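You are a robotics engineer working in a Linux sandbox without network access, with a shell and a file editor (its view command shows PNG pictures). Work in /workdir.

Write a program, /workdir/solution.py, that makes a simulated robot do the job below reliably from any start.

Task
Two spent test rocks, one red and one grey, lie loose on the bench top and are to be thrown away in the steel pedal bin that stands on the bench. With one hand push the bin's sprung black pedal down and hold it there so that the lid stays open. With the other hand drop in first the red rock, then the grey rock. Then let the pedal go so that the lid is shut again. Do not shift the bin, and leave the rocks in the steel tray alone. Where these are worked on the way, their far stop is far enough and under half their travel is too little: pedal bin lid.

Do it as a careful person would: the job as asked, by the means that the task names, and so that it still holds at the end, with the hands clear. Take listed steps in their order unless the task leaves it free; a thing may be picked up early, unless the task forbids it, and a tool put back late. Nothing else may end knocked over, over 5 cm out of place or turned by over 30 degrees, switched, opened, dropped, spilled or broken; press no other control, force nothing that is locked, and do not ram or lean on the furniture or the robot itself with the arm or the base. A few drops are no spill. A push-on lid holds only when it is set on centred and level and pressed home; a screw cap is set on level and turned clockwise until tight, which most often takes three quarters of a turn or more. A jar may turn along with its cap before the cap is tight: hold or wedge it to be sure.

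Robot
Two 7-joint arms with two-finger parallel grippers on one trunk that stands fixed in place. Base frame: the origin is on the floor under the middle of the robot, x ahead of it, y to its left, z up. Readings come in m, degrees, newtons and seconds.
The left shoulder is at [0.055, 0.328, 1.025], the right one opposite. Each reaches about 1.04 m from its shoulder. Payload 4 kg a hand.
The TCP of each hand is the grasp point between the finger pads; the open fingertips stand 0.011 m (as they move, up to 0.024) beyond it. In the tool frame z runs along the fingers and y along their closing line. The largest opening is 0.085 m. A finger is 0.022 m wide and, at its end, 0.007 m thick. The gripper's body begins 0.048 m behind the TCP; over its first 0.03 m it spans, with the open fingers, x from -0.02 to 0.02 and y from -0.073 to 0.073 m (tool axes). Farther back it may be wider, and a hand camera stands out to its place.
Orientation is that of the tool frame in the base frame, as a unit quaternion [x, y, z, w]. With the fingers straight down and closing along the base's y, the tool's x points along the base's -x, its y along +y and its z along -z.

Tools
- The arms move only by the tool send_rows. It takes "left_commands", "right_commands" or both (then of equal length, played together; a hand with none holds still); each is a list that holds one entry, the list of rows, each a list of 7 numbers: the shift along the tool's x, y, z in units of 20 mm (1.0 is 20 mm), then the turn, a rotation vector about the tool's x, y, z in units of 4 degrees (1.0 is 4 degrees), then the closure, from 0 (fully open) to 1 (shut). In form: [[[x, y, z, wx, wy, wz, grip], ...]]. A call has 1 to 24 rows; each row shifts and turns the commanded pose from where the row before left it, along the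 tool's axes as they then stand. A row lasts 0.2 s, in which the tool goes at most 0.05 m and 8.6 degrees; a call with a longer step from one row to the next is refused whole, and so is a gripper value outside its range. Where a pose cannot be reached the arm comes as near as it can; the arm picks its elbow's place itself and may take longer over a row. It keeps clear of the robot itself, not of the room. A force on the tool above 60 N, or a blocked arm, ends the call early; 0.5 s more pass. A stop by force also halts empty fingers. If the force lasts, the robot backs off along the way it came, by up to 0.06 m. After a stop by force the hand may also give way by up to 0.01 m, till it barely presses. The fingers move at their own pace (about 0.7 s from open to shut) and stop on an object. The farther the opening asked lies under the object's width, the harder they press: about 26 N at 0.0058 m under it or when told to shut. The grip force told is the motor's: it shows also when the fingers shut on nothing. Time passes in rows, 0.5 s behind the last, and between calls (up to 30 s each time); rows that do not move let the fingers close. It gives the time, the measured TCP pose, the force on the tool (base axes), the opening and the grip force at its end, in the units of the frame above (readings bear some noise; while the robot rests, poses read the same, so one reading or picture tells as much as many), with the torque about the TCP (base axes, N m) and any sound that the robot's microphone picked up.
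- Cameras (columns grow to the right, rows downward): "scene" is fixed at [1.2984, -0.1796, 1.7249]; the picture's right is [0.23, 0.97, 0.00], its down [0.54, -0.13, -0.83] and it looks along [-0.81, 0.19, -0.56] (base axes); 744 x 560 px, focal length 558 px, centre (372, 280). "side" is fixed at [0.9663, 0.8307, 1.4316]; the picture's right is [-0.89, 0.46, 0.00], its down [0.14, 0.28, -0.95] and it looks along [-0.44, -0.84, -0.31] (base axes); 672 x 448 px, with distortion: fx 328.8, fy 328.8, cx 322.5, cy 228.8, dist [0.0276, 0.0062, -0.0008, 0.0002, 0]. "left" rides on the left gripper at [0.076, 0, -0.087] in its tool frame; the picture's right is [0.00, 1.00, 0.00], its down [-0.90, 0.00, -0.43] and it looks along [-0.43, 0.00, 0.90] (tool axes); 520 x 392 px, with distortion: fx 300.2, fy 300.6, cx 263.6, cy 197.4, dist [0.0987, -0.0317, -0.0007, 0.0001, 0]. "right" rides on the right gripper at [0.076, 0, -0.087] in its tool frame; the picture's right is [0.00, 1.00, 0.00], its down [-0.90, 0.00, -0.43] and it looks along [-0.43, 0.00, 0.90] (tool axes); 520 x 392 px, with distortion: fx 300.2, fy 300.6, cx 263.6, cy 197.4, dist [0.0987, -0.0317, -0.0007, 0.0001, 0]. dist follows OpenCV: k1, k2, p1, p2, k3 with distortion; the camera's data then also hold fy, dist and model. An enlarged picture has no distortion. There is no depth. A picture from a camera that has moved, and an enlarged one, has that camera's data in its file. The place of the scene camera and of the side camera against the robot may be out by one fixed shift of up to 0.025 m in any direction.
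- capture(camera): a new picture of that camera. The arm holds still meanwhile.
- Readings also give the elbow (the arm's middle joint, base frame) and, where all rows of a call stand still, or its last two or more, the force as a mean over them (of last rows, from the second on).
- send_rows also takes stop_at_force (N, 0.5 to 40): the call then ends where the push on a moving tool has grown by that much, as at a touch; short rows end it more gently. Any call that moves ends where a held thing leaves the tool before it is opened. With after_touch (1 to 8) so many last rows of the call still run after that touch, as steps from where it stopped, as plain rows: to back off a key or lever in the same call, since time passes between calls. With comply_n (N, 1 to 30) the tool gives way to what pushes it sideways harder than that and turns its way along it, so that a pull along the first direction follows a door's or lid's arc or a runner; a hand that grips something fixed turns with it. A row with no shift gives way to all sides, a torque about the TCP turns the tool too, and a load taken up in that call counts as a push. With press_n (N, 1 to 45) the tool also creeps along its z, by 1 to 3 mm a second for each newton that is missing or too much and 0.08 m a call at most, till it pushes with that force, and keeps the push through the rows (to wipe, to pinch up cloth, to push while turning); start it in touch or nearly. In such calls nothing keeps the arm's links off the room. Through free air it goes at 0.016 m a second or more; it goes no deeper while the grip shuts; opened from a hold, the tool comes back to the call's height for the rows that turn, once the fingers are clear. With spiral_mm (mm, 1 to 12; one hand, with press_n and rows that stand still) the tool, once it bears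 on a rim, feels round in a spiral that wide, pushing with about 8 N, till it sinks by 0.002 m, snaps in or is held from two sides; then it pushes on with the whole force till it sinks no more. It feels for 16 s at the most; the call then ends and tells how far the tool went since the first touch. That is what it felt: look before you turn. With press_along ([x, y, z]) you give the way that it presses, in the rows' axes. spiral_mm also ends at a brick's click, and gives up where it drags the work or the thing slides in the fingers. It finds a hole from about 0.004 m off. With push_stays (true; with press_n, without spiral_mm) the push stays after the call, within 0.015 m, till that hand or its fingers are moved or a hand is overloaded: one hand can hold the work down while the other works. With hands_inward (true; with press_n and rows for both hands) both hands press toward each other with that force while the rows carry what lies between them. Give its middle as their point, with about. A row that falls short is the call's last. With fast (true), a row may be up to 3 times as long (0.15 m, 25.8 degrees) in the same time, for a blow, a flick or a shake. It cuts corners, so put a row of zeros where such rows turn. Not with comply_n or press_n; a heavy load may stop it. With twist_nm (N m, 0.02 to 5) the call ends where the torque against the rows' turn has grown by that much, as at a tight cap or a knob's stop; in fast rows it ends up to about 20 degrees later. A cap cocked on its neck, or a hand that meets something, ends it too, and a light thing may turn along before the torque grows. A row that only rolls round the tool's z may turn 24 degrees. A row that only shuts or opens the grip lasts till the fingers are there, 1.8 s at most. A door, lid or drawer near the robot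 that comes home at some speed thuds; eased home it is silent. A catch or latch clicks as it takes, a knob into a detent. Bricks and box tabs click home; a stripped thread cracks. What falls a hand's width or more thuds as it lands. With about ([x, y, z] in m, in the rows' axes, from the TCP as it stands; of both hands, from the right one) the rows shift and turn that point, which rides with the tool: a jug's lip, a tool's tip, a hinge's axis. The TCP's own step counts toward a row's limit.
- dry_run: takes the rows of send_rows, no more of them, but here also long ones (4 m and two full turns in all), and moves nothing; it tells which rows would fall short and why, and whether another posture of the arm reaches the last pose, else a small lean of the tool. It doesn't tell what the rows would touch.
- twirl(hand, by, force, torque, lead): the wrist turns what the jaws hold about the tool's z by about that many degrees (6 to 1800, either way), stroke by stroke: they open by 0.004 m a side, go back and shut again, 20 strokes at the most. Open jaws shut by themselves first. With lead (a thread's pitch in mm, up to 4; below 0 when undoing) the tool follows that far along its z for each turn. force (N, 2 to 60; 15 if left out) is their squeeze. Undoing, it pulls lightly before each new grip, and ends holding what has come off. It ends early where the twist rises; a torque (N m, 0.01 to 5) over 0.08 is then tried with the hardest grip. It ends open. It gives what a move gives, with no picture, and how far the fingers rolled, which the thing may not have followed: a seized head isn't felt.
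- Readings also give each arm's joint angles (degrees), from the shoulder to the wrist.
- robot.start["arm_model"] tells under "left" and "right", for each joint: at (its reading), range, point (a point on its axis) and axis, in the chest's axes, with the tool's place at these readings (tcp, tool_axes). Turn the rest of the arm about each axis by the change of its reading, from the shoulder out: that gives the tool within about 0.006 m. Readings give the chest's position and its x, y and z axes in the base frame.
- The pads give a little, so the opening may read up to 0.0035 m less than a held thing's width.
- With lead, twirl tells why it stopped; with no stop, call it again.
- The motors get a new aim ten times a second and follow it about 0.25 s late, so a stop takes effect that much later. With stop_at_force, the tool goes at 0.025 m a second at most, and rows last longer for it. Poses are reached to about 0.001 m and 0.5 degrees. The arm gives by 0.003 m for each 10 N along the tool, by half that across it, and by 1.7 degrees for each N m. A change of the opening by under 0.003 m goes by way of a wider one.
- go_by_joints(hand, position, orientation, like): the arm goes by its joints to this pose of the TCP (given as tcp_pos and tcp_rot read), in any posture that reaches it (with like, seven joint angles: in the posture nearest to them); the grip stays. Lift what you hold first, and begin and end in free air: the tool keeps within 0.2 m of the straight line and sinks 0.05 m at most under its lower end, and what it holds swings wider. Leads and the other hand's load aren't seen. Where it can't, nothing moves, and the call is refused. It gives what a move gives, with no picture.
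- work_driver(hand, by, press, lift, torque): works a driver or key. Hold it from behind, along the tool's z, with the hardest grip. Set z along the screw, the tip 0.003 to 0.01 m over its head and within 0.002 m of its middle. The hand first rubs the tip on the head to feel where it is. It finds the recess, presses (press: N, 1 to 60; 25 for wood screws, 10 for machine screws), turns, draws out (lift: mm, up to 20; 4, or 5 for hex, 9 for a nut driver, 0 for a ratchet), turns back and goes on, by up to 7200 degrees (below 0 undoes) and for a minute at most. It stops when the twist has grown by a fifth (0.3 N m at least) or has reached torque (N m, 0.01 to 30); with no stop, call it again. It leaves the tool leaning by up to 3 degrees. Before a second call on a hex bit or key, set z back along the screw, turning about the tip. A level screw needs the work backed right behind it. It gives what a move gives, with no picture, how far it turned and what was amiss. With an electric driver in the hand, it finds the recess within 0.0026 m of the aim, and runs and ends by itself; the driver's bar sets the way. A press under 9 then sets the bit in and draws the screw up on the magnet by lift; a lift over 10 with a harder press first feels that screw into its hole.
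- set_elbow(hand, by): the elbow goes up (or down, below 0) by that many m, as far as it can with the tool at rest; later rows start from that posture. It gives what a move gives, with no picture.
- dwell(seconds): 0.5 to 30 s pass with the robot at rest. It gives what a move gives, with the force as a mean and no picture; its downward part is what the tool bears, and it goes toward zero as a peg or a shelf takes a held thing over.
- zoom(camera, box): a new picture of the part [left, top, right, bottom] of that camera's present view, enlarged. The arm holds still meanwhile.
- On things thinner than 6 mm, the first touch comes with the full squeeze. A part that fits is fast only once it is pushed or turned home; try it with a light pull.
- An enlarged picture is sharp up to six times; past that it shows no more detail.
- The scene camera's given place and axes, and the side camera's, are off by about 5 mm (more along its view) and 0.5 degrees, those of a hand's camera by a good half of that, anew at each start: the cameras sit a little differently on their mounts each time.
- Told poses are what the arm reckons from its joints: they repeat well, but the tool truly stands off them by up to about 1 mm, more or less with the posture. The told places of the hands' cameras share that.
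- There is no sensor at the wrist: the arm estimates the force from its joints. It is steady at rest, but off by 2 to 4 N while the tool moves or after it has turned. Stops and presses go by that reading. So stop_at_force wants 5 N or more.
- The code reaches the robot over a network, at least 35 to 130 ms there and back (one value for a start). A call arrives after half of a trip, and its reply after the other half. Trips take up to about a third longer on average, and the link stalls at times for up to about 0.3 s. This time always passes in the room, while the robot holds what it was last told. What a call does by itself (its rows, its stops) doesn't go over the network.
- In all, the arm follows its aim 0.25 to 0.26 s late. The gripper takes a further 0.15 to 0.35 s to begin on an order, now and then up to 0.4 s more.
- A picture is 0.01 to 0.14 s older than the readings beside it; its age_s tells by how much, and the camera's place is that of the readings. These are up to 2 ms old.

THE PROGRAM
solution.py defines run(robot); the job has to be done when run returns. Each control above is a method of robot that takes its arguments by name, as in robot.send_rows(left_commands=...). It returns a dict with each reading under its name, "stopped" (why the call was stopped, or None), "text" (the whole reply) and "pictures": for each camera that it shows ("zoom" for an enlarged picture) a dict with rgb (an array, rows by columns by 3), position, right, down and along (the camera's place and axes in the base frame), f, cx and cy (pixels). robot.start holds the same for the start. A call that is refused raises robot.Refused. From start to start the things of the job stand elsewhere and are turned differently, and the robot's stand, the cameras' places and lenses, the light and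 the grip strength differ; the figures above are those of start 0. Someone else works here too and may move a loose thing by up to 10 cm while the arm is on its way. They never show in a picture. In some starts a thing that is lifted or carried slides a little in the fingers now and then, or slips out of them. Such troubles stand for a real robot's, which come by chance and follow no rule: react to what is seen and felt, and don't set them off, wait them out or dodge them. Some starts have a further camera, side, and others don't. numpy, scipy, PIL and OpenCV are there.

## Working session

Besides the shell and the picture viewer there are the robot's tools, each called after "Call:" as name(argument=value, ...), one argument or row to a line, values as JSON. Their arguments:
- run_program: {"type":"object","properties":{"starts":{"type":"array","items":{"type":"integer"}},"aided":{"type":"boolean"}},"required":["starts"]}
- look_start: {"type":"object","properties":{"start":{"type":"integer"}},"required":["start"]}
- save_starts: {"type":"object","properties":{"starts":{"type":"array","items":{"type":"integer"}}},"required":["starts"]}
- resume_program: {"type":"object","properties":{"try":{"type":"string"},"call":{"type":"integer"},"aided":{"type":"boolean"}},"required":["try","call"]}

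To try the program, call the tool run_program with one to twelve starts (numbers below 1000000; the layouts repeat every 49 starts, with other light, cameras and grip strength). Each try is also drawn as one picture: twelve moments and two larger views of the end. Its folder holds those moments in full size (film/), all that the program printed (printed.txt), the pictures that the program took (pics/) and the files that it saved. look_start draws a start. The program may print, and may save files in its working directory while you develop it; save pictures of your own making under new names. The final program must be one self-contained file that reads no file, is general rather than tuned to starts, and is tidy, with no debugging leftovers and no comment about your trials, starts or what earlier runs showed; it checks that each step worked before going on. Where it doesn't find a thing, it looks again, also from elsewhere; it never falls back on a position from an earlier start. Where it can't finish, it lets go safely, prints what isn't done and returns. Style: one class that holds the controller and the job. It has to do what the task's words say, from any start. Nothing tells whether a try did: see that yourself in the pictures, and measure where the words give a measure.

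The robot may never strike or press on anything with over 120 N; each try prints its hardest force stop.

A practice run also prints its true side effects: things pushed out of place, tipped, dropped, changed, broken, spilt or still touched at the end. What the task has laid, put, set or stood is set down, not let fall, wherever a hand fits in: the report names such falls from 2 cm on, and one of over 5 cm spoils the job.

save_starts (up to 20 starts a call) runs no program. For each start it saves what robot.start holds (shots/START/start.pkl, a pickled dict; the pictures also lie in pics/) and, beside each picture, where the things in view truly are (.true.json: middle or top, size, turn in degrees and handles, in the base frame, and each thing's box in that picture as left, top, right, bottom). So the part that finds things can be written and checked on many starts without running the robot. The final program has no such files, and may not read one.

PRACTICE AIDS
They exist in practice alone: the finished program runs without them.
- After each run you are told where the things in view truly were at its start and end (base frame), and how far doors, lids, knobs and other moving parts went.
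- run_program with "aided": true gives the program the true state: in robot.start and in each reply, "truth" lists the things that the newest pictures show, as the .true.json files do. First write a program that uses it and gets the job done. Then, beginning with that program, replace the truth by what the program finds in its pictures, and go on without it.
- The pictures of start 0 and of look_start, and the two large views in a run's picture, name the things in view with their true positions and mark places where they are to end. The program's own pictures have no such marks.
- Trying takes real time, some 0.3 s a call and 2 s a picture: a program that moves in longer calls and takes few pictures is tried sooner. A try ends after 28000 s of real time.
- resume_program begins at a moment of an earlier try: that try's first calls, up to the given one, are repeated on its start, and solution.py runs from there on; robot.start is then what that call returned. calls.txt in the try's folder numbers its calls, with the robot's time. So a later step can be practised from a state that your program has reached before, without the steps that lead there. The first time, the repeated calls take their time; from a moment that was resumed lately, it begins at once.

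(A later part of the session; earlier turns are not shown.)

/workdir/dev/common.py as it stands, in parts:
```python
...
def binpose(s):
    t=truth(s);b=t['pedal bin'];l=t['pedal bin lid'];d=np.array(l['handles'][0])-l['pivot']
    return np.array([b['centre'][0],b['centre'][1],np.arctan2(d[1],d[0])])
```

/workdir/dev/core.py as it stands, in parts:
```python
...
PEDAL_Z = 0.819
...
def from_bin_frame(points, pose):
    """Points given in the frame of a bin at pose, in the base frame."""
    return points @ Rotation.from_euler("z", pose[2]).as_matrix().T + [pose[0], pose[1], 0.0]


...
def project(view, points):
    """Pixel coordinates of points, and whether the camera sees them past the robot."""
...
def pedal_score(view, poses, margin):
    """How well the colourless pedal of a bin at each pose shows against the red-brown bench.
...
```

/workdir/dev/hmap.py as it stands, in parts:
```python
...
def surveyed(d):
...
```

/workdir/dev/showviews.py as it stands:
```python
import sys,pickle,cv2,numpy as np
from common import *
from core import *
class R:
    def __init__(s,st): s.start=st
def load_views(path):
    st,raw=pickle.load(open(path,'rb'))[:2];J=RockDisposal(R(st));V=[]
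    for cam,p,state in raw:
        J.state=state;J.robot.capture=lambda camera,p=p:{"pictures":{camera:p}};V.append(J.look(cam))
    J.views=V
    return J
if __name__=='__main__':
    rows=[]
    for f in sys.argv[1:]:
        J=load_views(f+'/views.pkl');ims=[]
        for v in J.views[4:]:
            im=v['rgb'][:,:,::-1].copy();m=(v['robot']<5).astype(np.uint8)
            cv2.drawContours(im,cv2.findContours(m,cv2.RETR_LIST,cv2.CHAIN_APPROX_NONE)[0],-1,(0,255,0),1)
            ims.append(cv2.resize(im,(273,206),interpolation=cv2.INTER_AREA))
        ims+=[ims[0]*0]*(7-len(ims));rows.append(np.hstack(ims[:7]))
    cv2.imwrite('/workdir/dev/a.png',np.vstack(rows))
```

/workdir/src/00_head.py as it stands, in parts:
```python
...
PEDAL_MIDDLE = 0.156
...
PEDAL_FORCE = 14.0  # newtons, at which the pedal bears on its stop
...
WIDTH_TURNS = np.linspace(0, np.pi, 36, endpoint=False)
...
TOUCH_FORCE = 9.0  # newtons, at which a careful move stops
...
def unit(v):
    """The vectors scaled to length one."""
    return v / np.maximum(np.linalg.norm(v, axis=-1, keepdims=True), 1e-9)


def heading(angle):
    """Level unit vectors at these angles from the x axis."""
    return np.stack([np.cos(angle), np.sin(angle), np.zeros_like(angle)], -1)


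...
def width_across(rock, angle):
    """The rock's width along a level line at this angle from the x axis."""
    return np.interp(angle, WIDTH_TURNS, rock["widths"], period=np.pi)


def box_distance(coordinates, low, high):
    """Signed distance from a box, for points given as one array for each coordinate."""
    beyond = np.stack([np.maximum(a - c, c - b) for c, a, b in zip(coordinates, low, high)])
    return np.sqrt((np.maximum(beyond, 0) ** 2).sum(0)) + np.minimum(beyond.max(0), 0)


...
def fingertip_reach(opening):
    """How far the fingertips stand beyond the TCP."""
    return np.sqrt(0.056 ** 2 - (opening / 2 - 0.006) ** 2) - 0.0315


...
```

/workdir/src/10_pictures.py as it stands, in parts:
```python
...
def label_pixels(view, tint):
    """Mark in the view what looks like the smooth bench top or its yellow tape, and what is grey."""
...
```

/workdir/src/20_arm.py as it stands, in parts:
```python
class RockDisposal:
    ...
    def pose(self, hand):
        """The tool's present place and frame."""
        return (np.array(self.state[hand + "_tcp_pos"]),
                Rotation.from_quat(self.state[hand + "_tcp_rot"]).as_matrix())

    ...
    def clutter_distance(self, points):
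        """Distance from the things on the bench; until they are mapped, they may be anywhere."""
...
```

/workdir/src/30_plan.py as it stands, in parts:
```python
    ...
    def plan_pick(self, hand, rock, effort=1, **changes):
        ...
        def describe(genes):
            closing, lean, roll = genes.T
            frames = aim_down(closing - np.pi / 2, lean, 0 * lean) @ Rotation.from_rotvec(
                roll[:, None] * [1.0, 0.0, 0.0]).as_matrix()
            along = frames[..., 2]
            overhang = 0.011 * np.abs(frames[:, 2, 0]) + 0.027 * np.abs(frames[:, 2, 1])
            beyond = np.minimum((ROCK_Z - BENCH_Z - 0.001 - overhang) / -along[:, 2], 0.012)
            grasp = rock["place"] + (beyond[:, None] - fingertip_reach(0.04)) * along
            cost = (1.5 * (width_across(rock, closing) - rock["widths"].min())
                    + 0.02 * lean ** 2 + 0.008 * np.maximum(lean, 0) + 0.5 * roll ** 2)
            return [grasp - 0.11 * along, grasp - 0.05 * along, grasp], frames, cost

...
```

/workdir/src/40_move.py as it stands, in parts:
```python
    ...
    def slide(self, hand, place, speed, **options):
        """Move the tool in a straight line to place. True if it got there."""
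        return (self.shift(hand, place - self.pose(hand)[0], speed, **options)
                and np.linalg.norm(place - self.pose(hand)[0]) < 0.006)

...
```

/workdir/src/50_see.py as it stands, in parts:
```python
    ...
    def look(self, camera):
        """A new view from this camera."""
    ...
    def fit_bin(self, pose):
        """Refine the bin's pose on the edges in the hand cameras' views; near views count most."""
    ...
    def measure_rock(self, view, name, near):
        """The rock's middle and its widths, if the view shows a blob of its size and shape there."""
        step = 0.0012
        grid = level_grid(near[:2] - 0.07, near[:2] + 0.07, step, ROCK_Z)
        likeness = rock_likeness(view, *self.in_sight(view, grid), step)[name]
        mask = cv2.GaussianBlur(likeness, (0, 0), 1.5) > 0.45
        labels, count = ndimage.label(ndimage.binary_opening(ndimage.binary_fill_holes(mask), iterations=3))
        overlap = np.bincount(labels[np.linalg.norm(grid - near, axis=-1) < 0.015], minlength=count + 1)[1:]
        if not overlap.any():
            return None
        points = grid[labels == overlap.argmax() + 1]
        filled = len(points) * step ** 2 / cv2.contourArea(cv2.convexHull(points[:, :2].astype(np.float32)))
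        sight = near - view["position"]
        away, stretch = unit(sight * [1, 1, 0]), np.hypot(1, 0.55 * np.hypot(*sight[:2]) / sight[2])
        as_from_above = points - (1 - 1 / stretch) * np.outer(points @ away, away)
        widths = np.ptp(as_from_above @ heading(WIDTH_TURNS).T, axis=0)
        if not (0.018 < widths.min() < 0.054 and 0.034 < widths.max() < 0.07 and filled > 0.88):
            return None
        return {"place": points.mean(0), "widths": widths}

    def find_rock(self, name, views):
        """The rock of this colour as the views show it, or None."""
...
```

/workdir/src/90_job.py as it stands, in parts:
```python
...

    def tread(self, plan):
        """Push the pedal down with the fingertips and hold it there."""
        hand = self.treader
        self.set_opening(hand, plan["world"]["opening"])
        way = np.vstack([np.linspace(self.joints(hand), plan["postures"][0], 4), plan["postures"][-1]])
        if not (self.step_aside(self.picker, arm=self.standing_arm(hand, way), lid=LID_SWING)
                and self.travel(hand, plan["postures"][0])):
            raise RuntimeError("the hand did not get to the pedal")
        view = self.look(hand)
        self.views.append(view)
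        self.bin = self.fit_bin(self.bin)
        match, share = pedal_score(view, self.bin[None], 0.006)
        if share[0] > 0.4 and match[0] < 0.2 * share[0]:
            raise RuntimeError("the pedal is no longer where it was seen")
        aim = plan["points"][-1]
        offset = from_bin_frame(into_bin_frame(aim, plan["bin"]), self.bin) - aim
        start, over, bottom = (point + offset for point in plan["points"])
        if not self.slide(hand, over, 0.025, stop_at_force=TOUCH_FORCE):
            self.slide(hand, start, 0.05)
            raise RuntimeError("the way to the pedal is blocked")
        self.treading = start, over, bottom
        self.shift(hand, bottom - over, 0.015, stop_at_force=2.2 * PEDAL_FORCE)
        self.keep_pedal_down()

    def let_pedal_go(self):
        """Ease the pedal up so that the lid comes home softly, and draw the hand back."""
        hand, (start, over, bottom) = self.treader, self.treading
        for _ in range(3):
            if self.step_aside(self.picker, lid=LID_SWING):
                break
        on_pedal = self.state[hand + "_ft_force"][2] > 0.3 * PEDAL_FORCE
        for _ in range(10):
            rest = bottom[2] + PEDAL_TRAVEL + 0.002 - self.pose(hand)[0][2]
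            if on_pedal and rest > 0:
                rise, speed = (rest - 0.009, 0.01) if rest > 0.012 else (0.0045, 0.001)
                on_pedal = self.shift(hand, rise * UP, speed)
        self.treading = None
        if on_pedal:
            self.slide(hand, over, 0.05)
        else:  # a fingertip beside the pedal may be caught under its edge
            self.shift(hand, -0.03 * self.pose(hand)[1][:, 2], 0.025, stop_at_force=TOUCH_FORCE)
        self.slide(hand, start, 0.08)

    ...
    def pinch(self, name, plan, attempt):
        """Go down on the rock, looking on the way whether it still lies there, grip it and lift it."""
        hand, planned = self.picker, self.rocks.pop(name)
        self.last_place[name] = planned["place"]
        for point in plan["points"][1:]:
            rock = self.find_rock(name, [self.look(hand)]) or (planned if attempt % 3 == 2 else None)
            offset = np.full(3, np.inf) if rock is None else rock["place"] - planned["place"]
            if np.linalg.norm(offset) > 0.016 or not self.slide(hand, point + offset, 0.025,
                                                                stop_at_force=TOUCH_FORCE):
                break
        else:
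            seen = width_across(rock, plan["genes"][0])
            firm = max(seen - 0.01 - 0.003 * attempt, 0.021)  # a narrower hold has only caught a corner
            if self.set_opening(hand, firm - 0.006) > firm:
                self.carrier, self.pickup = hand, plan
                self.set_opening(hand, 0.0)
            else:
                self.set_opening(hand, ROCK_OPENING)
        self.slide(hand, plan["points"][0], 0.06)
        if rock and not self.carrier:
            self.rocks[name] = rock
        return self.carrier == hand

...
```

View /workdir/runs/027_start2977/film.png

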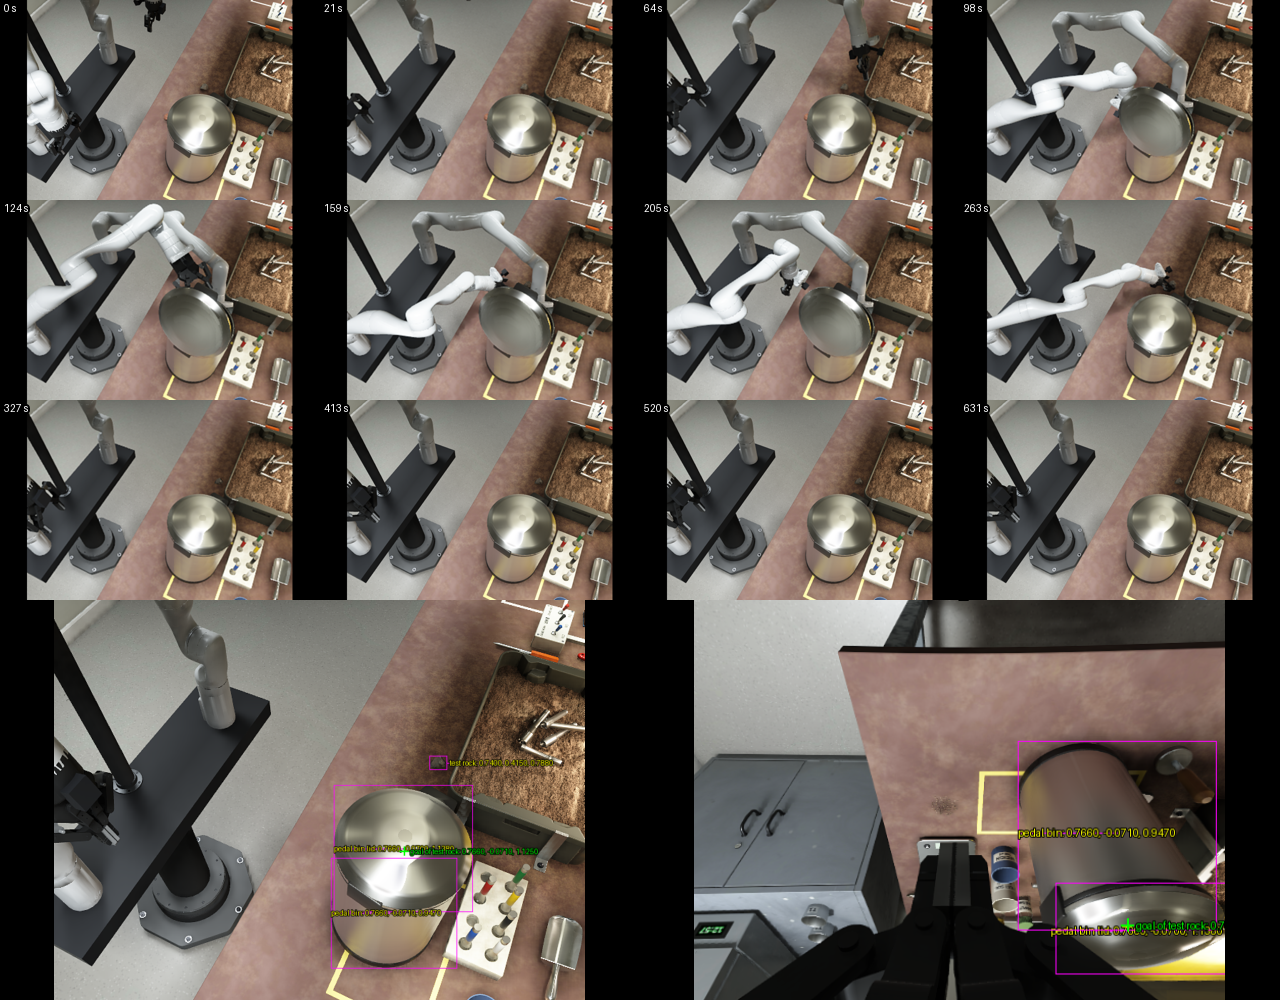

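```bash
cd /workdir && awk '/stand_down  ->/{p=1} p' runs/027_start2977/log.txt | grep -A9 "choose_tread  ->" | grep -v "plan_\|dispose" | sed 's/   */ /g' | cut -c1-130 | head -20; grep -B3 "EXC tread" runs/027_start2977/log.txt | sed 's/   */ /g' | cut -c1-100; grep "look right\|look left" runs/027_start2977/log.txt | awk '$1>140 && $1<170' ; cat dev/rv.py
```

```text
 347.9 180 choose_tread -> gap 0.000 cost 0.057 genes [0.152, 0.037, 1.824, 1.053, 1.4]
 347.9 180 gaps [0.0262 0.0001 0.0001] [ 20. 75. -48. 77. 131. 64. -18.] right 0.0
 347.9 180 barred grey -> False
 347.9 180 > tread
 369.8 181 set_opening right -> 0.000
 369.8 181 > step_aside left
 369.8 181 step_aside left -> True
 388.6 191 look right #36
--
 450.2 227 choose_tread -> gap -0.004 cost 0.076 genes [0.152, 0.033, 1.873, 1.214, 1.612]
 450.2 227 gaps [ 0.0111 -0.0042 -0.0042] [ 21. 75. -43. 78. 142. 67. -38.] right 0.06
 450.2 227 barred grey -> False
 450.2 227 > tread
 469.1 228 set_opening right -> 0.061
 469.1 228 > step_aside left
 469.1 228 step_aside left -> True
 479.9 232 REFUSED go_by_joints it found no way there; nothing moved [23.0, 34.0, -38.0, 108.0, 147.0, 90.0, -75.0] from [-4.3, 21
--
 559.8 279 choose_tread -> gap -0.003 cost 0.063 genes [0.161, 0.035, 1.89, 1.065, 1.35]
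 559.8 279 gaps [ 0.0168 -0.0025 -0.0025] [ 58. 67. 30. 80. 120. 17. -62.] right 0.0
 388.6 191 look right #36
 388.6 191 fit_bin -> [0.768, -0.066, 1.386]
 388.6 191 match [-0.16 1. ]
 388.6 191 EXC tread RuntimeError('the pedal is no longer where it was seen')
--
 488.5 237 look right #47
 488.5 237 fit_bin -> [0.766, -0.07, 1.36]
 488.5 237 match [-0.09 1. ]
 488.5 237 EXC tread RuntimeError('the pedal is no longer where it was seen')
--
 599.3 291 look right #58
 599.3 291 fit_bin -> [0.769, -0.071, 1.379]
 599.3 291 match [-0.16 1. ]
 599.3 291 EXC tread RuntimeError('the pedal is no longer where it was seen')
 142.2  68       look right #14
 145.2  70       look right #15
 158.9  78       look right #16
 165.4  82       look right #17
 168.8  84       look right #18
import sys,pickle,cv2,numpy as np,glob
ims=[]
for a in sys.argv[1:]:
    d,ks=a.split(':');raw=pickle.load(open(sorted(glob.glob(f'/workdir/runs/*{d}/views.pkl'))[-1],'rb'))[1]
    for k in ks.split(','):
        im=cv2.resize(raw[int(k)][1]['rgb'][:,:,::-1],(390,294),interpolation=cv2.INTER_AREA);cv2.putText(im,d+' #'+k,(3,16),0,.55,(0,255,0),2);ims.append(im)
ims+=[ims[0]*0]*(-len(ims)%4)
cv2.imwrite('/workdir/dev/a.png',np.vstack([np.hstack(ims[i:i+4]) for i in range(0,len(ims),4)]))
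```

```bash
cd /workdir/dev && cat > pv.py <<'E'
from showviews import *
d=sys.argv[1];J=load_views(d+'/views.pkl');T=binpose(int(d.split('start')[1])%49);ims=[]
for k in map(int,sys.argv[2:]):
    v=J.views[k];im=cv2.convertScaleAbs(v['rgb'][:,:,::-1],alpha=1.8)
    P=from_bin_frame(np.array([[.128,-.045,PEDAL_Z],[.174,-.045,PEDAL_Z],[.174,.045,PEDAL_Z],[.128,.045,PEDAL_Z]]),T)
    cv2.polylines(im,[project(v,P)[0].astype(np.int32)],True,(0,255,0),1);print(k,np.ravel(pedal_score(v,T[None],.006)).round(2))
    ims.append(cv2.resize(im,(390,294),interpolation=cv2.INTER_AREA))
cv2.imwrite('a.png',np.hstack(ims))
E
python3 pv.py ../runs/027_start2977 36 47 15 18
```

```text
36 [-0.16  1.  ]
47 [-0.04  1.  ]
15 [0. 0.]
18 [0. 0.]
```

View /workdir/dev/a.png

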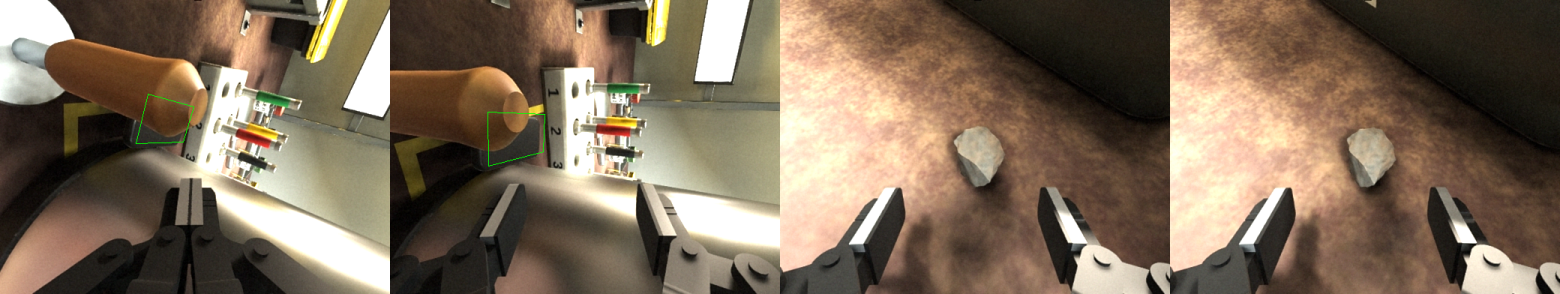

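```bash
cd /workdir && python3 - <<'E'
def sub(f,a,b):
    f='src/'+f;s=open(f).read(); assert s.count(a)==1,(f,a,s.count(a)); open(f,'w').write(s.replace(a,b))
H,P,A,L,R,M,S,J='00_head.py 10_pictures.py 20_arm.py 30_plan.py 35_route.py 40_move.py 50_see.py 90_job.py'.split()
sub(H,'''def box_distance(''','''def longest_chords(offsets):
    """For each of the width's directions, the way from a blob's middle to its longest chord."""
    sideways, steps = heading(WIDTH_TURNS + np.pi / 2), np.linspace(-0.014, 0.014, 29)
    chords = np.exp(-(((offsets @ sideways.T)[..., None] - steps) / 0.003) ** 2).sum(0)
    weights = (chords / chords.max(1, keepdims=True)) ** 20
    return (weights @ steps / weights.sum(1))[:, None] * sideways


def grip_point(rock, angle):
    """Where fingers that close at this angle meet the rock at its widest, and can't squeeze it out."""
    return rock["place"] + np.stack([np.interp(angle, WIDTH_TURNS, way, period=np.pi)
                                     for way in rock["chords"].T], -1)


def box_distance(''')
sub(S,'''        return {"place": points.mean(0), "widths": widths}''','''        return {"place": points.mean(0), "widths": widths,
                "chords": longest_chords(as_from_above - as_from_above.mean(0))}''')
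sub(S,"The rock's middle and its widths, if the view shows a blob of its size and shape there.","The rock's middle and its shape, if the view shows a blob there that can be it.")
sub(L,'''            grasp = rock["place"] + (beyond[:, None] - fingertip_reach(0.04)) * along
''','''            deeper = 0.015 * np.maximum(np.abs(lean) - 0.4, 0)  # leaning pads cover less of the rock
            grasp = (grip_point(rock, closing) + (beyond[:, None] - fingertip_reach(0.04)) * along
                     + deeper[:, None] * unit(along * [1, 1, 0]))
''')
sub(J,'''        hand, planned = self.picker, self.rocks.pop(name)
''','''        hand, planned, closing = self.picker, self.rocks.pop(name), plan["genes"][0]
''')
sub(J,'''            offset = np.full(3, np.inf) if rock is None else rock["place"] - planned["place"]
            if np.linalg.norm(offset) > 0.016 or not self.slide(hand, point + offset, 0.025,
                                                                stop_at_force=TOUCH_FORCE):
                break
        else:
            seen = width_across(rock, plan["genes"][0])
''','''            if rock is None or np.linalg.norm(rock["place"] - planned["place"]) > 0.016:
                break
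            aim = point + grip_point(rock, closing) - grip_point(planned, closing)
            if not self.slide(hand, aim, 0.025, stop_at_force=TOUCH_FORCE):
                break
        else:
            seen = width_across(rock, closing)
''')
sub(J,'''        view = self.look(hand)
        self.views.append(view)
        self.bin = self.fit_bin(self.bin)
        match, share = pedal_score(view, self.bin[None], 0.006)
        if share[0] > 0.4 and match[0] < 0.2 * share[0]:
            raise RuntimeError("the pedal is no longer where it was seen")
''','''        self.check_pedal(self.look(hand))
''')
sub(J,'''    def tread(self, plan):
''','''    def check_pedal(self, view):
        """Correct the bin's pose by a close view of its pedal, unless something stands before that."""
        pedal = from_bin_frame(np.array([PEDAL_MIDDLE, 0.0, PEDAL_Z]), self.bin)
        if self.clutter_distance(np.linspace(view["position"], pedal, 30)).min() < 0.008:
            return
        self.views.append(view)
        self.bin = self.fit_bin(self.bin)
        match, share = pedal_score(view, self.bin[None], 0.006)
        if share[0] > 0.4 and match[0] < 0.2 * share[0]:
            raise RuntimeError("the pedal is no longer where it was seen")

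    def tread(self, plan):
''')
sub(J,'''        on_pedal = self.state[hand + "_ft_force"][2] > 0.3 * PEDAL_FORCE
''','''        on_pedal = self.pose(hand)[0][2] > bottom[2] - 0.008
''')
E
python3 dev/build.py dev/tail_log.py; cd dev; cat > chk.py <<'E'
import glob,re
from hmap import *
rows=[]
for d in sorted(glob.glob('../runs/02[357]_start*'))[int(sys.argv[1])::2]:
    L=open(d+'/log.txt').read();J=surveyed(d);o=[]
    for m in re.finditer(r'> tread\n(?:.*\n)*?.*look (\w+) #(\d+)',L):
        v=J.all[int(m[2])];pedal=from_bin_frame(np.array([PEDAL_MIDDLE,0,PEDAL_Z]),J.bin)
        o.append('los %.3f m %.2f/%.1f'%(J.clutter_distance(np.linspace(v['position'],pedal,30)).min(),*np.ravel(pedal_score(v,J.bin[None],.006))))
    for m in re.finditer(r'plan_pick \w+ \d -> .*genes \[(.*?),(.*?),.*\n(?:.*\n){0,3}?.*> pinch (\w+)\n.*#(\d+)\n.*\n.*#(\d+)',L):
        c=float(m[1]);u=heading(np.array(c+np.pi/2));w=[]
        for k in(m[4],m[5]):
            v=J.all[int(k)];label_pixels(v,J.tint[v['camera']]);r=J.find_rock(m[3],[v])
            w.append(np.nan if r is None else (grip_point(r,c)-r['place'])@u*1e3)
        o.append('%s %.1f:%.0f,%.0f'%(m[3][0],float(m[2]),*w))
    print(d[17:],' | '.join(o),flush=True)
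E
export OMP_NUM_THREADS=1 OPENBLAS_NUM_THREADS=1; (python3 chk.py 0 > c0.txt & python3 chk.py 1 > c1.txt; wait); cat c0.txt c1.txt
```

```text
1001 los 0.254 m 0.95/1.0 | r 0.1:-1,-1 | g 0.1:5,4
1005 los 0.030 m 0.44/1.0 | r 0.1:-3,-2 | g -0.0:-3,-2
1008 los 0.292 m 0.99/1.0 | r -0.0:-2,-2 | g -0.0:-2,-1
1010 los 0.020 m 1.00/1.0 | r 0.4:-1,-1 | g -0.2:2,2
983 los 0.237 m 0.93/1.0 | r -0.3:-0,1 | g 0.2:-3,-4
995 los 0.209 m 1.00/1.0 | r -0.3:2,2 | g -0.0:-1,-1
1961 los 0.310 m 0.99/1.0 | r -0.0:0,-1 | g -0.0:2,3
1964 los 0.162 m 1.00/1.0 | r -0.5:0,0 | g -0.4:2,2
1966 los 0.142 m 0.94/1.0 | r -0.4:-0,-0 | g -0.0:-3,-2
1973 los 0.191 m 0.99/1.0 | r -0.1:2,2 | g -0.0:-2,-1
1979 los 0.091 m 0.93/1.0 | r -0.0:1,1 | g 0.0:6,6
1984 los 0.278 m 1.00/1.0 | r -0.3:1,1 | g -0.0:-1,0
1964 los 0.181 m 1.00/1.0 | r -0.5:1,0 | g -0.4:3,2
2977 los 0.073 m 0.44/0.4 | los -0.002 m -0.16/1.0 | los -0.000 m -0.04/1.0 | los -0.001 m -0.14/1.0 | r 0.1:-0,-1 | g -0.9:3,3 | g -0.9:0,1 | g -0.9:3,3 | g -0.9:3,4
87 los 0.026 m 0.80/1.0 | r -0.0:-0,-0 | g 0.4:0,-1
1003 los 0.356 m 1.00/1.0 | r 0.3:-2,4 | r -0.3:1,1 | g -0.3:5,5
1007 los 0.096 m 0.94/1.0 | r -0.4:2,2 | g -0.0:2,3
1009 los 0.051 m 0.32/1.0 | r -0.2:1,-0 | g -0.4:-1,-2
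1014 los 0.078 m 0.98/1.0 | r 0.0:-1,-0 | g -0.3:-2,-2
991 los 0.222 m 0.99/1.0 | r -0.4:-1,0 | g 0.0:1,1
996 los 0.282 m 0.97/1.0 | r 0.4:-1,-2 | g -0.1:-3,-3
1962 los 0.114 m 0.98/1.0 | r -0.0:-0,-0 | g 0.0:-2,-1
1965 los 0.106 m 0.96/1.0 | r -0.2:-1,0 | g -0.0:-2,-0
1972 los 0.057 m 0.99/1.0 | r -0.4:-0,-2 | g 0.6:3,2
1974 los 0.204 m 1.00/1.0 | r -0.0:1,-0 | g -0.0:3,2
1980 los 0.190 m 0.90/0.9 | r -0.1:-1,-0 | g -0.2:5,4
1986 los 0.186 m 1.00/1.0 | r -0.6:1,0 | g -0.2:4,5
2975 los 0.008 m 0.93/1.0
2978 los 0.031 m 0.95/1.0 | r -0.0:-0,-0 | g 0.4:0,0
991 los 0.220 m 1.00/1.0 | r -0.4:0,0 | g -0.0:-4,-3
```

Call:
run_program(
  starts=[2977,3957,4937,3958,3932,3946],
)

```text
start 2977: the program ran to its end; ended at 233 s after 104 calls; force stops 0; side effects: none; picture: runs/028_start2977/film.png
truly, at the start (base frame, m): pedal bin lid middle [0.765, -0.07, 1.138], turned to -0.0 degrees (shut 0.0, open 94.0); test rock middle [0.573, 0.08, 0.789], turned -111.0 degrees; pedal bin middle [0.765, -0.071, 0.947], turned 168.0 degrees; test rock middle [0.678, 0.341, 0.789], turned -128.0 degrees
truly, at the end (base frame, m): pedal bin lid middle [0.766, -0.07, 1.138], turned to -0.0 degrees (shut 0.0, open 94.0); test rock middle [0.844, -0.032, 0.807], turned 144.0 degrees; pedal bin middle [0.765, -0.071, 0.947], turned 168.0 degrees; test rock middle [0.832, -0.142, 0.82], turned 69.0 degrees
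truly, parts that move: pedal bin lid turns from 0 (shut) to 94 (open) degrees: -0 at the start, -0 to 68.2 on the way, -0 at the end; pedal turns from 0 (shut) to 6 (open) degrees: -0 at the start, -0 to 6.5 on the way, -0 at the end
Done: both rocks are in the bin and its lid is shut.

start 3957: the program ran to its end; ended at 250 s after 129 calls; force stops 0; side effects: none; picture: runs/028_start3957/film.png
truly, at the start (base frame, m): pedal bin lid middle [0.765, -0.07, 1.138], turned to -0.0 degrees (shut 0.0, open 94.0); test rock middle [0.573, 0.08, 0.789], turned -111.0 degrees; pedal bin middle [0.765, -0.071, 0.947], turned 168.0 degrees; test rock middle [0.678, 0.341, 0.789], turned -128.0 degrees
truly, at the end (base frame, m): pedal bin lid middle [0.766, -0.07, 1.138], turned to -0.0 degrees (shut 0.0, open 94.0); test rock middle [0.738, -0.145, 0.813], turned -95.0 degrees; pedal bin middle [0.766, -0.071, 0.947], turned 168.0 degrees; test rock middle [0.691, -0.027, 0.812], turned 107.0 degrees
truly, parts that move: pedal bin lid turns from 0 (shut) to 94 (open) degrees: -0 at the start, -0 to 68.2 on the way, -0 at the end; pedal turns from 0 (shut) to 6 (open) degrees: -0 at the start, -0 to 6.5 on the way, -0 at the end
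STOP t=108 stopped in row 4 (right hand): the held thing left the tool; the commanded pose is now the
Done: both rocks are in the bin and its lid is shut.

start 4937: the program ran to its end; ended at 232 s after 115 calls; force stops 0; side effects: none; picture: runs/028_start4937/film.png
truly, at the start (base frame, m): pedal bin lid middle [0.765, -0.07, 1.138], turned to -0.0 degrees (shut 0.0, open 94.0); test rock middle [0.573, 0.08, 0.789], turned -111.0 degrees; pedal bin middle [0.765, -0.071, 0.947], turned 168.0 degrees; test rock middle [0.678, 0.341, 0.789], turned -128.0 degrees
truly, at the end (base frame, m): pedal bin lid middle [0.766, -0.07, 1.138], turned to -0.0 degrees (shut 0.0, open 94.0); test rock middle [0.688, -0.019, 0.813], turned -62.0 degrees; pedal bin middle [0.766, -0.071, 0.947], turned 168.0 degrees; test rock middle [0.714, -0.063, 0.814], turned -132.0 degrees
truly, parts that move: pedal bin lid turns from 0 (shut) to 94 (open) degrees: -0 at the start, -0 to 68.2 on the way, -0 at the end; pedal turns from 0 (shut) to 6 (open) degrees: -0 at the start, -0 to 6.5 on the way, -0 at the end
Done: both rocks are in the bin and its lid is shut.

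start 3958: the program ran to its end; ended at 239 s after 108 calls; force stops 0; side effects: bin was pushed out of place; picture: runs/028_start3958/film.png
truly, at the start (base frame, m): pedal bin lid middle [0.719, -0.287, 1.138], turned to -0.0 degrees (shut 0.0, open 94.0); test rock middle [0.523, -0.059, 0.789], turned -108.0 degrees; pedal bin middle [0.719, -0.288, 0.947], turned 167.0 degrees; test rock middle [0.622, 0.071, 0.789], turned 48.0 degrees
truly, at the end (base frame, m): pedal bin lid middle [0.776, -0.394, 1.139], turned to -0.0 degrees (shut 0.0, open 94.0); test rock middle [0.783, -0.426, 0.814], turned -134.0 degrees; pedal bin middle [0.777, -0.397, 0.948], turned 165.0 degrees; test rock middle [0.849, -0.33, 0.813], turned -23.0 degrees
truly, parts that move: pedal bin lid turns from 0 (shut) to 94 (open) degrees: -0 at the start, -0 to 68.4 on the way, -0 at the end; pedal turns from 0 (shut) to 6 (open) degrees: -0 at the start, -0 to 6.5 on the way, -0 at the end; bench scale tare button slides from 0 (shut) to 2 (open) mm: -0 at the start, -0 to -0 on the way, -0 at the end
Done: both rocks are in the bin and its lid is shut.

start 3932: the program ran to its end; ended at 227 s after 116 calls; force stops 0; side effects: none; picture: runs/028_start3932/film.png
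truly, at the start (base frame, m): pedal bin lid middle [0.681, -0.082, 1.138], turned to -0.0 degrees (shut 0.0, open 94.0); test rock middle [0.472, -0.04, 0.789], turned 127.0 degrees; pedal bin middle [0.681, -0.083, 0.947], turned -174.0 degrees; test rock middle [0.537, 0.204, 0.789], turned 69.0 degrees
truly, at the end (base frame, m): pedal bin lid middle [0.681, -0.082, 1.138], turned to -0.0 degrees (shut 0.0, open 94.0); test rock middle [0.683, -0.033, 0.807], turned 162.0 degrees; pedal bin middle [0.681, -0.083, 0.947], turned -174.0 degrees; test rock middle [0.622, -0.148, 0.813], turned 98.0 degrees
truly, parts that move: pedal bin lid turns from 0 (shut) to 94 (open) degrees: -0 at the start, -0 to 68.2 on the way, -0 at the end; pedal turns from 0 (shut) to 6 (open) degrees: -0 at the start, -0 to 6.5 on the way, -0 at the end; bench scale tare button slides from 0 (shut) to 2 (open) mm: -0 at the start, -0 to -0 on the way, -0 at the end
Done: both rocks are in the bin and its lid is shut.

start 3946: the program ran to its end; ended at 208 s after 98 calls; force stops 0; side effects: none; picture: runs/028_start3946/film.png
truly, at the start (base frame, m): pedal bin lid middle [0.689, -0.224, 1.138], turned to -0.0 degrees (shut 0.0, open 94.0); test rock middle [0.861, 0.056, 0.789], turned 93.0 degrees; pedal bin middle [0.689, -0.225, 0.947], turned 147.0 degrees; test rock middle [0.813, 0.269, 0.789], turned -169.0 degrees
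truly, at the end (base frame, m): pedal bin lid middle [0.69, -0.224, 1.138], turned to -0.0 degrees (shut 0.0, open 94.0); test rock middle [0.723, -0.296, 0.807], turned -147.0 degrees; pedal bin middle [0.689, -0.225, 0.947], turned 147.0 degrees; test rock middle [0.703, -0.207, 0.813], turned 87.0 degrees
truly, parts that move: pedal bin lid turns from 0 (shut) to 94 (open) degrees: -0 at the start, -0 to 68.2 on the way, -0 at the end; bench scale tare button slides from 0 (shut) to 2 (open) mm: -0 at the start, -0 to -0 on the way, -0 at the end; pedal turns from 0 (shut) to 6 (open) degrees: -0 at the start, -0 to 6.5 on the way, -0 at the end
Done: both rocks are in the bin and its lid is shut.
```

```bash
cd /workdir && grep -v "  gaps\|plan_pick\|plan_tread" runs/028_start3958/log.txt | sed 's/   */ /g; s/the commanded pose is now the measured one//' | awk '/choose_tread ->/{p=1} p' | grep -v "set_opening\|^[ 0-9.]*> \|keep_pedal\|fetch\|dispose" | cut -c1-190 | head -60
```

```text
 42.6 27 choose_tread -> gap 0.007 cost 0.044 genes [0.153, 0.037, 1.67, 1.177, 3.216]
 42.6 27 barred red -> True
 78.4 30 look left #10
 78.4 30 find_rock red -> rock [0.524, -0.064]
 81.9 32 look left #11
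 81.9 32 find_rock red -> rock [0.524, -0.064]
 91.0 36 pinch red -> True
 93.4 37 plan_aside left -> gap 0.066 cost 0.032 genes [0.017, 0.213, -0.011, -1.648, 0.0, -3.653]
 95.8 38 step_aside left -> True
 111.3 47 look right #12
 111.3 47 fit_bin -> [0.723, -0.288, 1.354]
 111.3 47 match [0.61 0.61]
 120.5 49 !! send_rows None ['heard: click'] [([0.703, -0.128, 0.821], [-5.6, -0.4, 12.2], 0.0), ([0.545, 0.155, 0.9], [1.2, -1.2, 0.5], 0.0425)]
 125.1 54 height 0.0006 [-8.4, -1.6, 15.7]
 125.1 54 tread -> None
 125.1 54 plan_drop left 1 -> gap 0.040 cost 0.023 genes [-0.028, 0.003, -0.037, -1.008, 0.943, 2.91, 0.289, 0.305]
 131.8 57 height 0.0005 [-6.7, -1.3, 15.1]
 131.8 58 look left #13
 131.8 58 lid_is_open left scene -> True
 137.8 60 !! send_rows None ['heard: thud'] [([0.703, -0.129, 0.81], [-6.2, -0.9, 15.3], 0.0), ([0.689, -0.277, 1.164], [-0.4, 0.2, 0.0], 0.0596)]
 139.8 61 drop red -> True
 139.8 61 height 0.0005 [-5.9, -1.3, 15.0]
 152.7 68 look left #14
 152.7 68 find_rock grey -> rock [0.622, 0.073]
 156.2 70 look left #15
 156.2 70 find_rock grey -> rock [0.622, 0.073]
 165.4 74 pinch grey -> True
 165.4 74 plan_drop left 1 -> gap 0.041 cost 0.022 genes [-0.006, 0.031, -0.03, -0.696, 0.904, 3.125, 0.709, 0.143]
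 172.7 77 height 0.0006 [-4.0, -1.8, 14.2]
 172.7 78 look left #16
 172.7 78 lid_is_open left scene -> True
 177.8 80 !! send_rows None ['heard: thud'] [([0.705, -0.129, 0.81], [-3.6, -1.7, 15.2], 0.0), ([0.71, -0.251, 1.159], [-0.9, 0.5, -0.6], 0.0607)]
 179.7 81 drop grey -> True
 179.7 81 plan_aside left -> gap 0.084 cost 0.006 genes [-0.089, 0.195, -0.032, -0.544, 0.33, 2.983]
 184.1 83 step_aside left -> True
 193.8 86 !! send_rows None ['heard: thud'] [([0.704, -0.132, 0.838], [-0.2, -3.4, 7.9], 0.0), ([0.6, -0.033, 1.177], [-1.2, 0.6, 0.7], 0.0607)]
 207.1 90 let_pedal_go -> None
 238.8 105 stand_down -> None
 238.8 106 look scene #17
 238.8 107 look right #18
 238.8 108 look left #19
 238.8 108 lid_is_open scene right left -> False
```

View /workdir/runs/028_start3958/film.png

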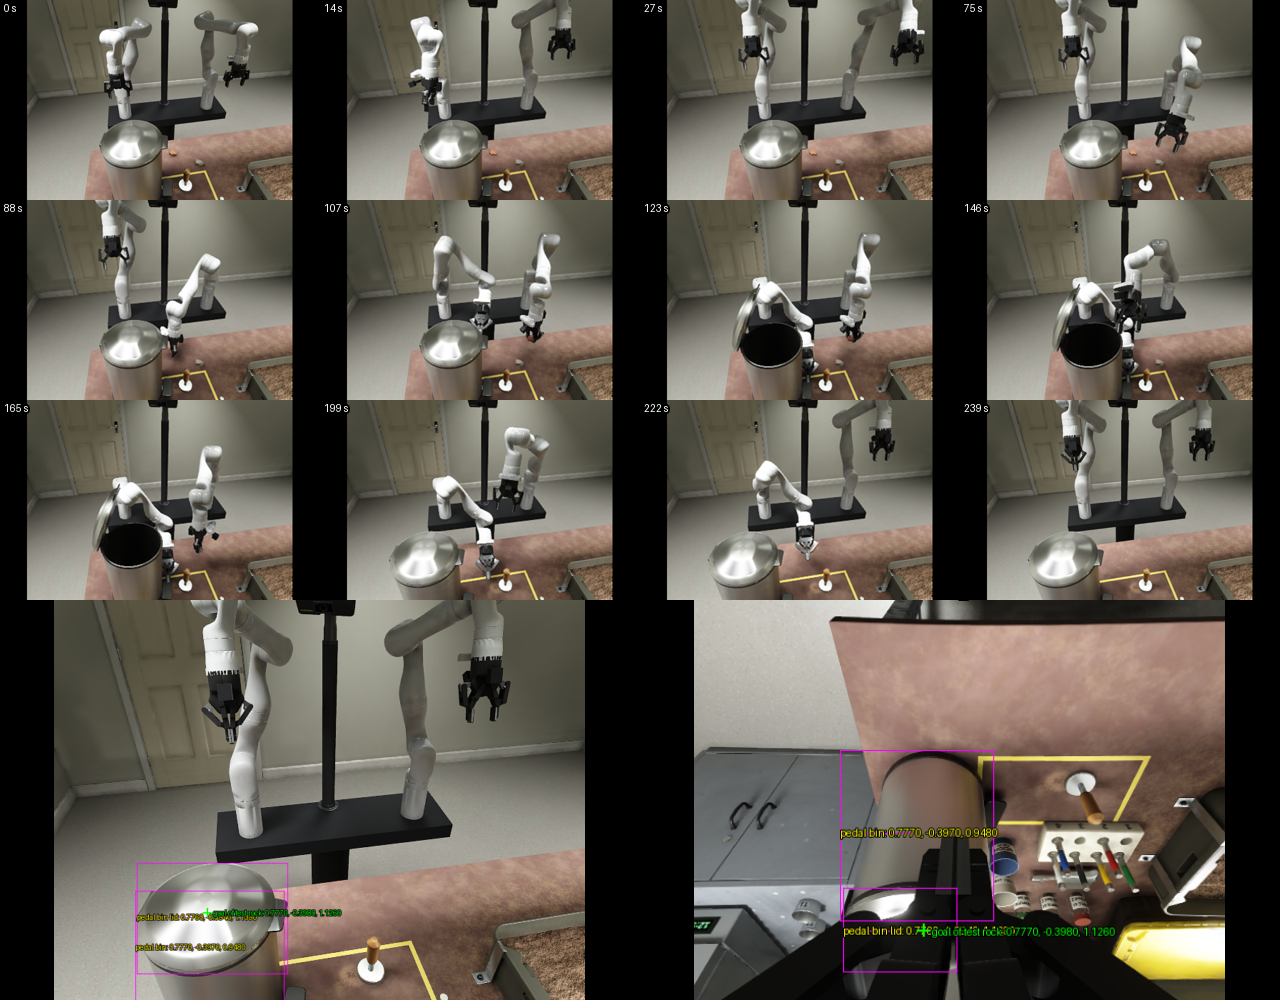

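```bash
cd /workdir && for r in 016 017 018 019 020; do echo "== $r"; head -c 700 runs/${r}_start87/printed.txt; echo; done; cat dev/tail_probe.py; sed -n 77,92p runs/028_start3958/calls.txt | tr '\n' ';'
```

```text
== 016
196.5 [0.7141, -0.1336, 0.8382] [2.0, 76.0, -57.0, 101.0, 140.0, 92.0, -158.0] [0.467, -0.3269, 1.1321] [-2.8, 0.8, 2.6] []
Traceback (most recent call last):
  File "solution.py", line 1320, in run
    show(robot.capture(camera='scene'))
    ~~~~^^^^^^^^^^^^^^^^^^^^^^^^^^^^^^^
  File "solution.py", line 1318, in show
    def show(r): print('%.1f'%r['t'],r['right_tcp_pos'],np.round(r['right_joint angles']).tolist(),r['right_elbow'],r['right_ft_force'],[ (t['name'],t.get('centre'
== 017
start 186.5 [0.7151, -0.1317, 0.8092] [2.0, 80.0, -55.0, 100.0, 144.0, 93.0, -160.0] [0.0, 1.4, 14.9] [] [([0.717, -0.288, 0.949], 166.0)]
dwell 191.2 [0.7152, -0.1317, 0.8093] [2.0, 80.0, -55.0, 100.0, 144.0, 93.0, -160.0] [1.3, 2.0, 15.8] [] [([0.717, -0.288, 0.948], 165.0)]
up 192.7 [0.7147, -0.1317, 0.8098] [2.0, 79.0, -56.0, 100.0, 143.0, 92.0, -160.0] [0.5, 2.2, 3.7] [] [([0.718, -0.288, 0.948], 166.0)]
up 194.2 [0.7128, -0.1337, 0.8142] [2.0, 78.0, -56.0, 101.0, 142.0, 92.0, -159.0] [-1.7, 0.0, 2.0] [] [([0.722, -0.292, 0.948], 167.0)]
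up 195.5 [0.7128, -0.1336, 0.8207] [2.0, 78.0, -56.0, 101.0, 142.0, 92.0, -159.0] [-1.4, -1.2, 6.4] [] [([0.739, -0.294, 0.949], 173.0)]
up 198.2 [0.71
== 018
start 166.5 0.8094 [0.1, 1.7, 13.8] [] [([0.71, -0.222, 0.808], None), ([0.719, -0.288, 0.948], None), ([0.614, 0.064, 0.898], None)]
[{'name': 'pedal bin', 'centre': [0.719, -0.288, 0.948], 'size': [0.25, 0.25, 0.345], 'yaw': 166.0, 'tilt': 0, 'foot_top_z': [0.775, 1.122]}]
dwell 169.2 0.8094 [0.0, 1.1, 12.6] [] [([0.71, -0.222, 0.808], None), ([0.718, -0.288, 0.948], None), ([0.614, 0.064, 0.898], None)]
dwell 171.9 0.8093 [0.1, 1.8, 10.6] [] [([0.71, -0.222, 0.808], None), ([0.718, -0.288, 0.949], None), ([0.614, 0.064, 0.898], None)]
dwell 174.6 0.8094 [0.1, 1.0, 15.1] [] [([0.71, -0.222, 0.808], None), ([0.718, -0.288, 0.948], None), ([0.614, 0.064, 0.898], None)]
up 179.3 0.8388 [1.0, 
== 019
[0.5, 1.2, 11.7] [{'centre': [0.71, -0.222, 0.808], 'yaw': -121.0, 'tilt': 153, 'foot_top_z': [0.78, 0.835]}, {'centre': [0.718, -0.288, 0.948], 'yaw': 166.0, 'tilt': 0, 'foot_top_z': [0.775, 1.122]}]
[0.8, 1.0, 12.9] [{'centre': [0.71, -0.222, 0.808], 'yaw': -121.0, 'tilt': 153, 'foot_top_z': [0.78, 0.835]}, {'centre': [0.718, -0.288, 0.948], 'yaw': 166.0, 'tilt': 0, 'foot_top_z': [0.775, 1.122]}]
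[1.1, 0.2, 13.7] [{'centre': [0.71, -0.222, 0.808], 'yaw': -121.0, 'tilt': 153, 'foot_top_z': [0.78, 0.835]}, {'centre': [0.718, -0.287, 0.949], 'yaw': 166.0, 'tilt': 1, 'foot_top_z': [0.775, 1.123]}]
[2.3, -0.6, 10.6] [{'centre': [0.71, -0.222, 0.808], 'yaw': -121.0, 'tilt': 153, 'foot_top_z': [0
== 020
dwell 130.2 [-5.3, -0.7, 14.8] [([0.719, -0.288, 0.947], 167.0, 0)]
dwell 131.4 [-5.6, -0.9, 15.2] [([0.719, -0.288, 0.947], 167.0, 0)]
dwell 132.6 [-5.3, -0.5, 15.4] [([0.719, -0.288, 0.947], 167.0, 0)]
dwell 133.8 [-4.9, -0.1, 15.2] [([0.719, -0.288, 0.947], 167.0, 0)]
up 138.6 [-1.2, 1.8, -1.3] [([0.719, -0.288, 0.947], 167.0, 0)]
dwell 149.3 [-1.4, 0.9, -0.4] [([0.719, -0.288, 0.947], 167.0, 0)]

import pickle
def run(robot):
    T={}
    for cam in ('scene','left','right','side'):
        for t in robot.capture(camera=cam)['truth']: T[(t['name'],tuple(t['centre']))]=t
    pickle.dump(list(T.values()),open('truth.pkl','wb'))
77 172.7 s go_by_joints;78 172.8 s capture;79 175.9 s send_rows;80 177.8 s send_rows;81 179.7 s send_rows;82 182.1 s go_by_joints;83 184.1 s go_by_joints;84 187.1 s send_rows;85 188.5 s send_rows;86 193.8 s send_rows;87 199.0 s send_rows;88 204.2 s send_rows;89 205.4 s send_rows;90 207.1 s send_rows;91 209.8 s go_by_joints;92 211.8 s go_by_joints;
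```

```bash
cd /workdir && cat > solution.py <<'E'
import numpy as np
from scipy.spatial.transform import Rotation
def run(robot):
    s=robot.start
    def bin_():
        return [(t['centre'],t.get('yaw'),t.get('tilt')) for t in robot.capture(camera='scene')['truth'] if t['name']=='pedal bin']
    def watch(tag,n=6):
        F=[];Z=[]
        for _ in range(n):
            r=robot.capture(camera='right') if 0 else robot.dwell(seconds=.5);F.append(r['right_ft_force'][2]);Z.append(r['right_tcp_pos'][2])
        print(tag,'%.0f'%r['t'],F,Z[-1],bin_())
    def go(dz,n):
        nonlocal s
        F=Rotation.from_quat(s['right_tcp_rot']).as_matrix()
        row=(np.array([0,0,dz])@F/n/0.02).tolist()+[0,0,0,1.0]
        s=robot.send_rows(right_commands=[[row]*n])
    watch('hold');watch('hold')
    for _ in range(3): go(-.003,3);watch('harder')
    go(.009,5);watch('back');watch('back')
E
```

```text
(no output)
```

Call:
resume_program(
  try="028_start3958",
  call=81,
  aided=true,
)

```text
start 3958: the program ran to its end; ended at 234 s after 53 calls; force stops 0; side effects: bin pedal is still touched; picture: runs/029_start3958/film.png
truly, at the start (base frame, m): pedal bin lid middle [0.719, -0.287, 1.138], turned to -0.0 degrees (shut 0.0, open 94.0); test rock middle [0.523, -0.059, 0.789], turned -108.0 degrees; pedal bin middle [0.719, -0.288, 0.947], turned 167.0 degrees; test rock middle [0.622, 0.071, 0.789], turned 48.0 degrees
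truly, at the end (base frame, m): pedal bin lid middle [0.692, -0.374, 1.248], turned to 68.4 degrees (shut 0.0, open 94.0); test rock middle [0.722, -0.315, 0.814], turned -134.0 degrees; pedal bin middle [0.716, -0.287, 0.948], turned 165.0 degrees; test rock middle [0.789, -0.221, 0.813], turned -24.0 degrees; pedal middle [0.756, -0.145, 0.786], turned to 6.5 degrees (shut 0.0, open 6.0); soil tamper middle [0.74, -0.046, 0.842], turned -90.0 degrees; sleeved rod middle [0.91, -0.07, 0.855], turned 60.0 degrees; sleeved rod middle [0.97, -0.07, 0.855], turned -100.0 degrees; sleeved rod middle [0.91, 0.05, 0.855], turned -40.0 degrees; rod rack middle [0.94, 0.02, 0.796], turned -90.0 degrees; weighing cup middle [0.98, -0.21, 0.815], turned -90.0 degrees; sleeved rod middle [0.97, -0.01, 0.855], turned -150.0 degrees; sleeved rod middle [0.97, 0.05, 0.855], turned 160.0 degrees; sleeved rod middle [0.97, 0.11, 0.855], turned 110.0 degrees; bench scale tare button middle [0.924, -0.435, 0.794], slid to -0.0 (shut 0.0, open 0.002); bench scale middle [1.01, -0.38, 0.784], turned -90.0 degrees
truly, parts that move: pedal bin lid turns from 0 (shut) to 94 (open) degrees: -0 at the start, -0 to 68.4 on the way, 68.4 at the end; pedal turns from 0 (shut) to 6 (open) degrees: -0 at the start, -0 to 6.5 on the way, 6.5 at the end; bench scale tare button slides from 0 (shut) to 2 (open) mm: -0 at the start, -0 to -0 on the way, -0 at the end
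hold 186 [14.1, 15.7, 15.0, 13.7, 13.8, 13.2] 0.8097 [([0.719, -0.288, 0.948], 166.0, 0)]
hold 193 [12.2, 13.1, 13.1, 12.7, 11.7, 12.3] 0.8097 [([0.718, -0.288, 0.948], 166.0, 0)]
harder 202 [19.5, 17.1, 17.8, 17.1, 16.9, 15.9] 0.8095 [([0.717, -0.288, 0.948], 165.0, 0)]
harder 210 [19.9, 20.5, 22.4, 20.3, 21.8, 19.8] 0.8093 [([0.715, -0.288, 0.948], 164.0, 0)]
harder 218 [26.9, 25.1, 24.5, 25.8, 25.1, 23.8] 0.8092 [([0.716, -0.287, 0.948], 164.0, 0)]
back 226 [14.6, 12.3, 14.0, 13.5, 14.9, 13.0] 0.8097 [([0.716, -0.287, 0.949], 165.0, 1)]
back 233 [13.7, 12.5, 14.0, 14.5, 11.3, 13.5] 0.8097 [([0.716, -0.287, 0.949], 165.0, 1)]
```

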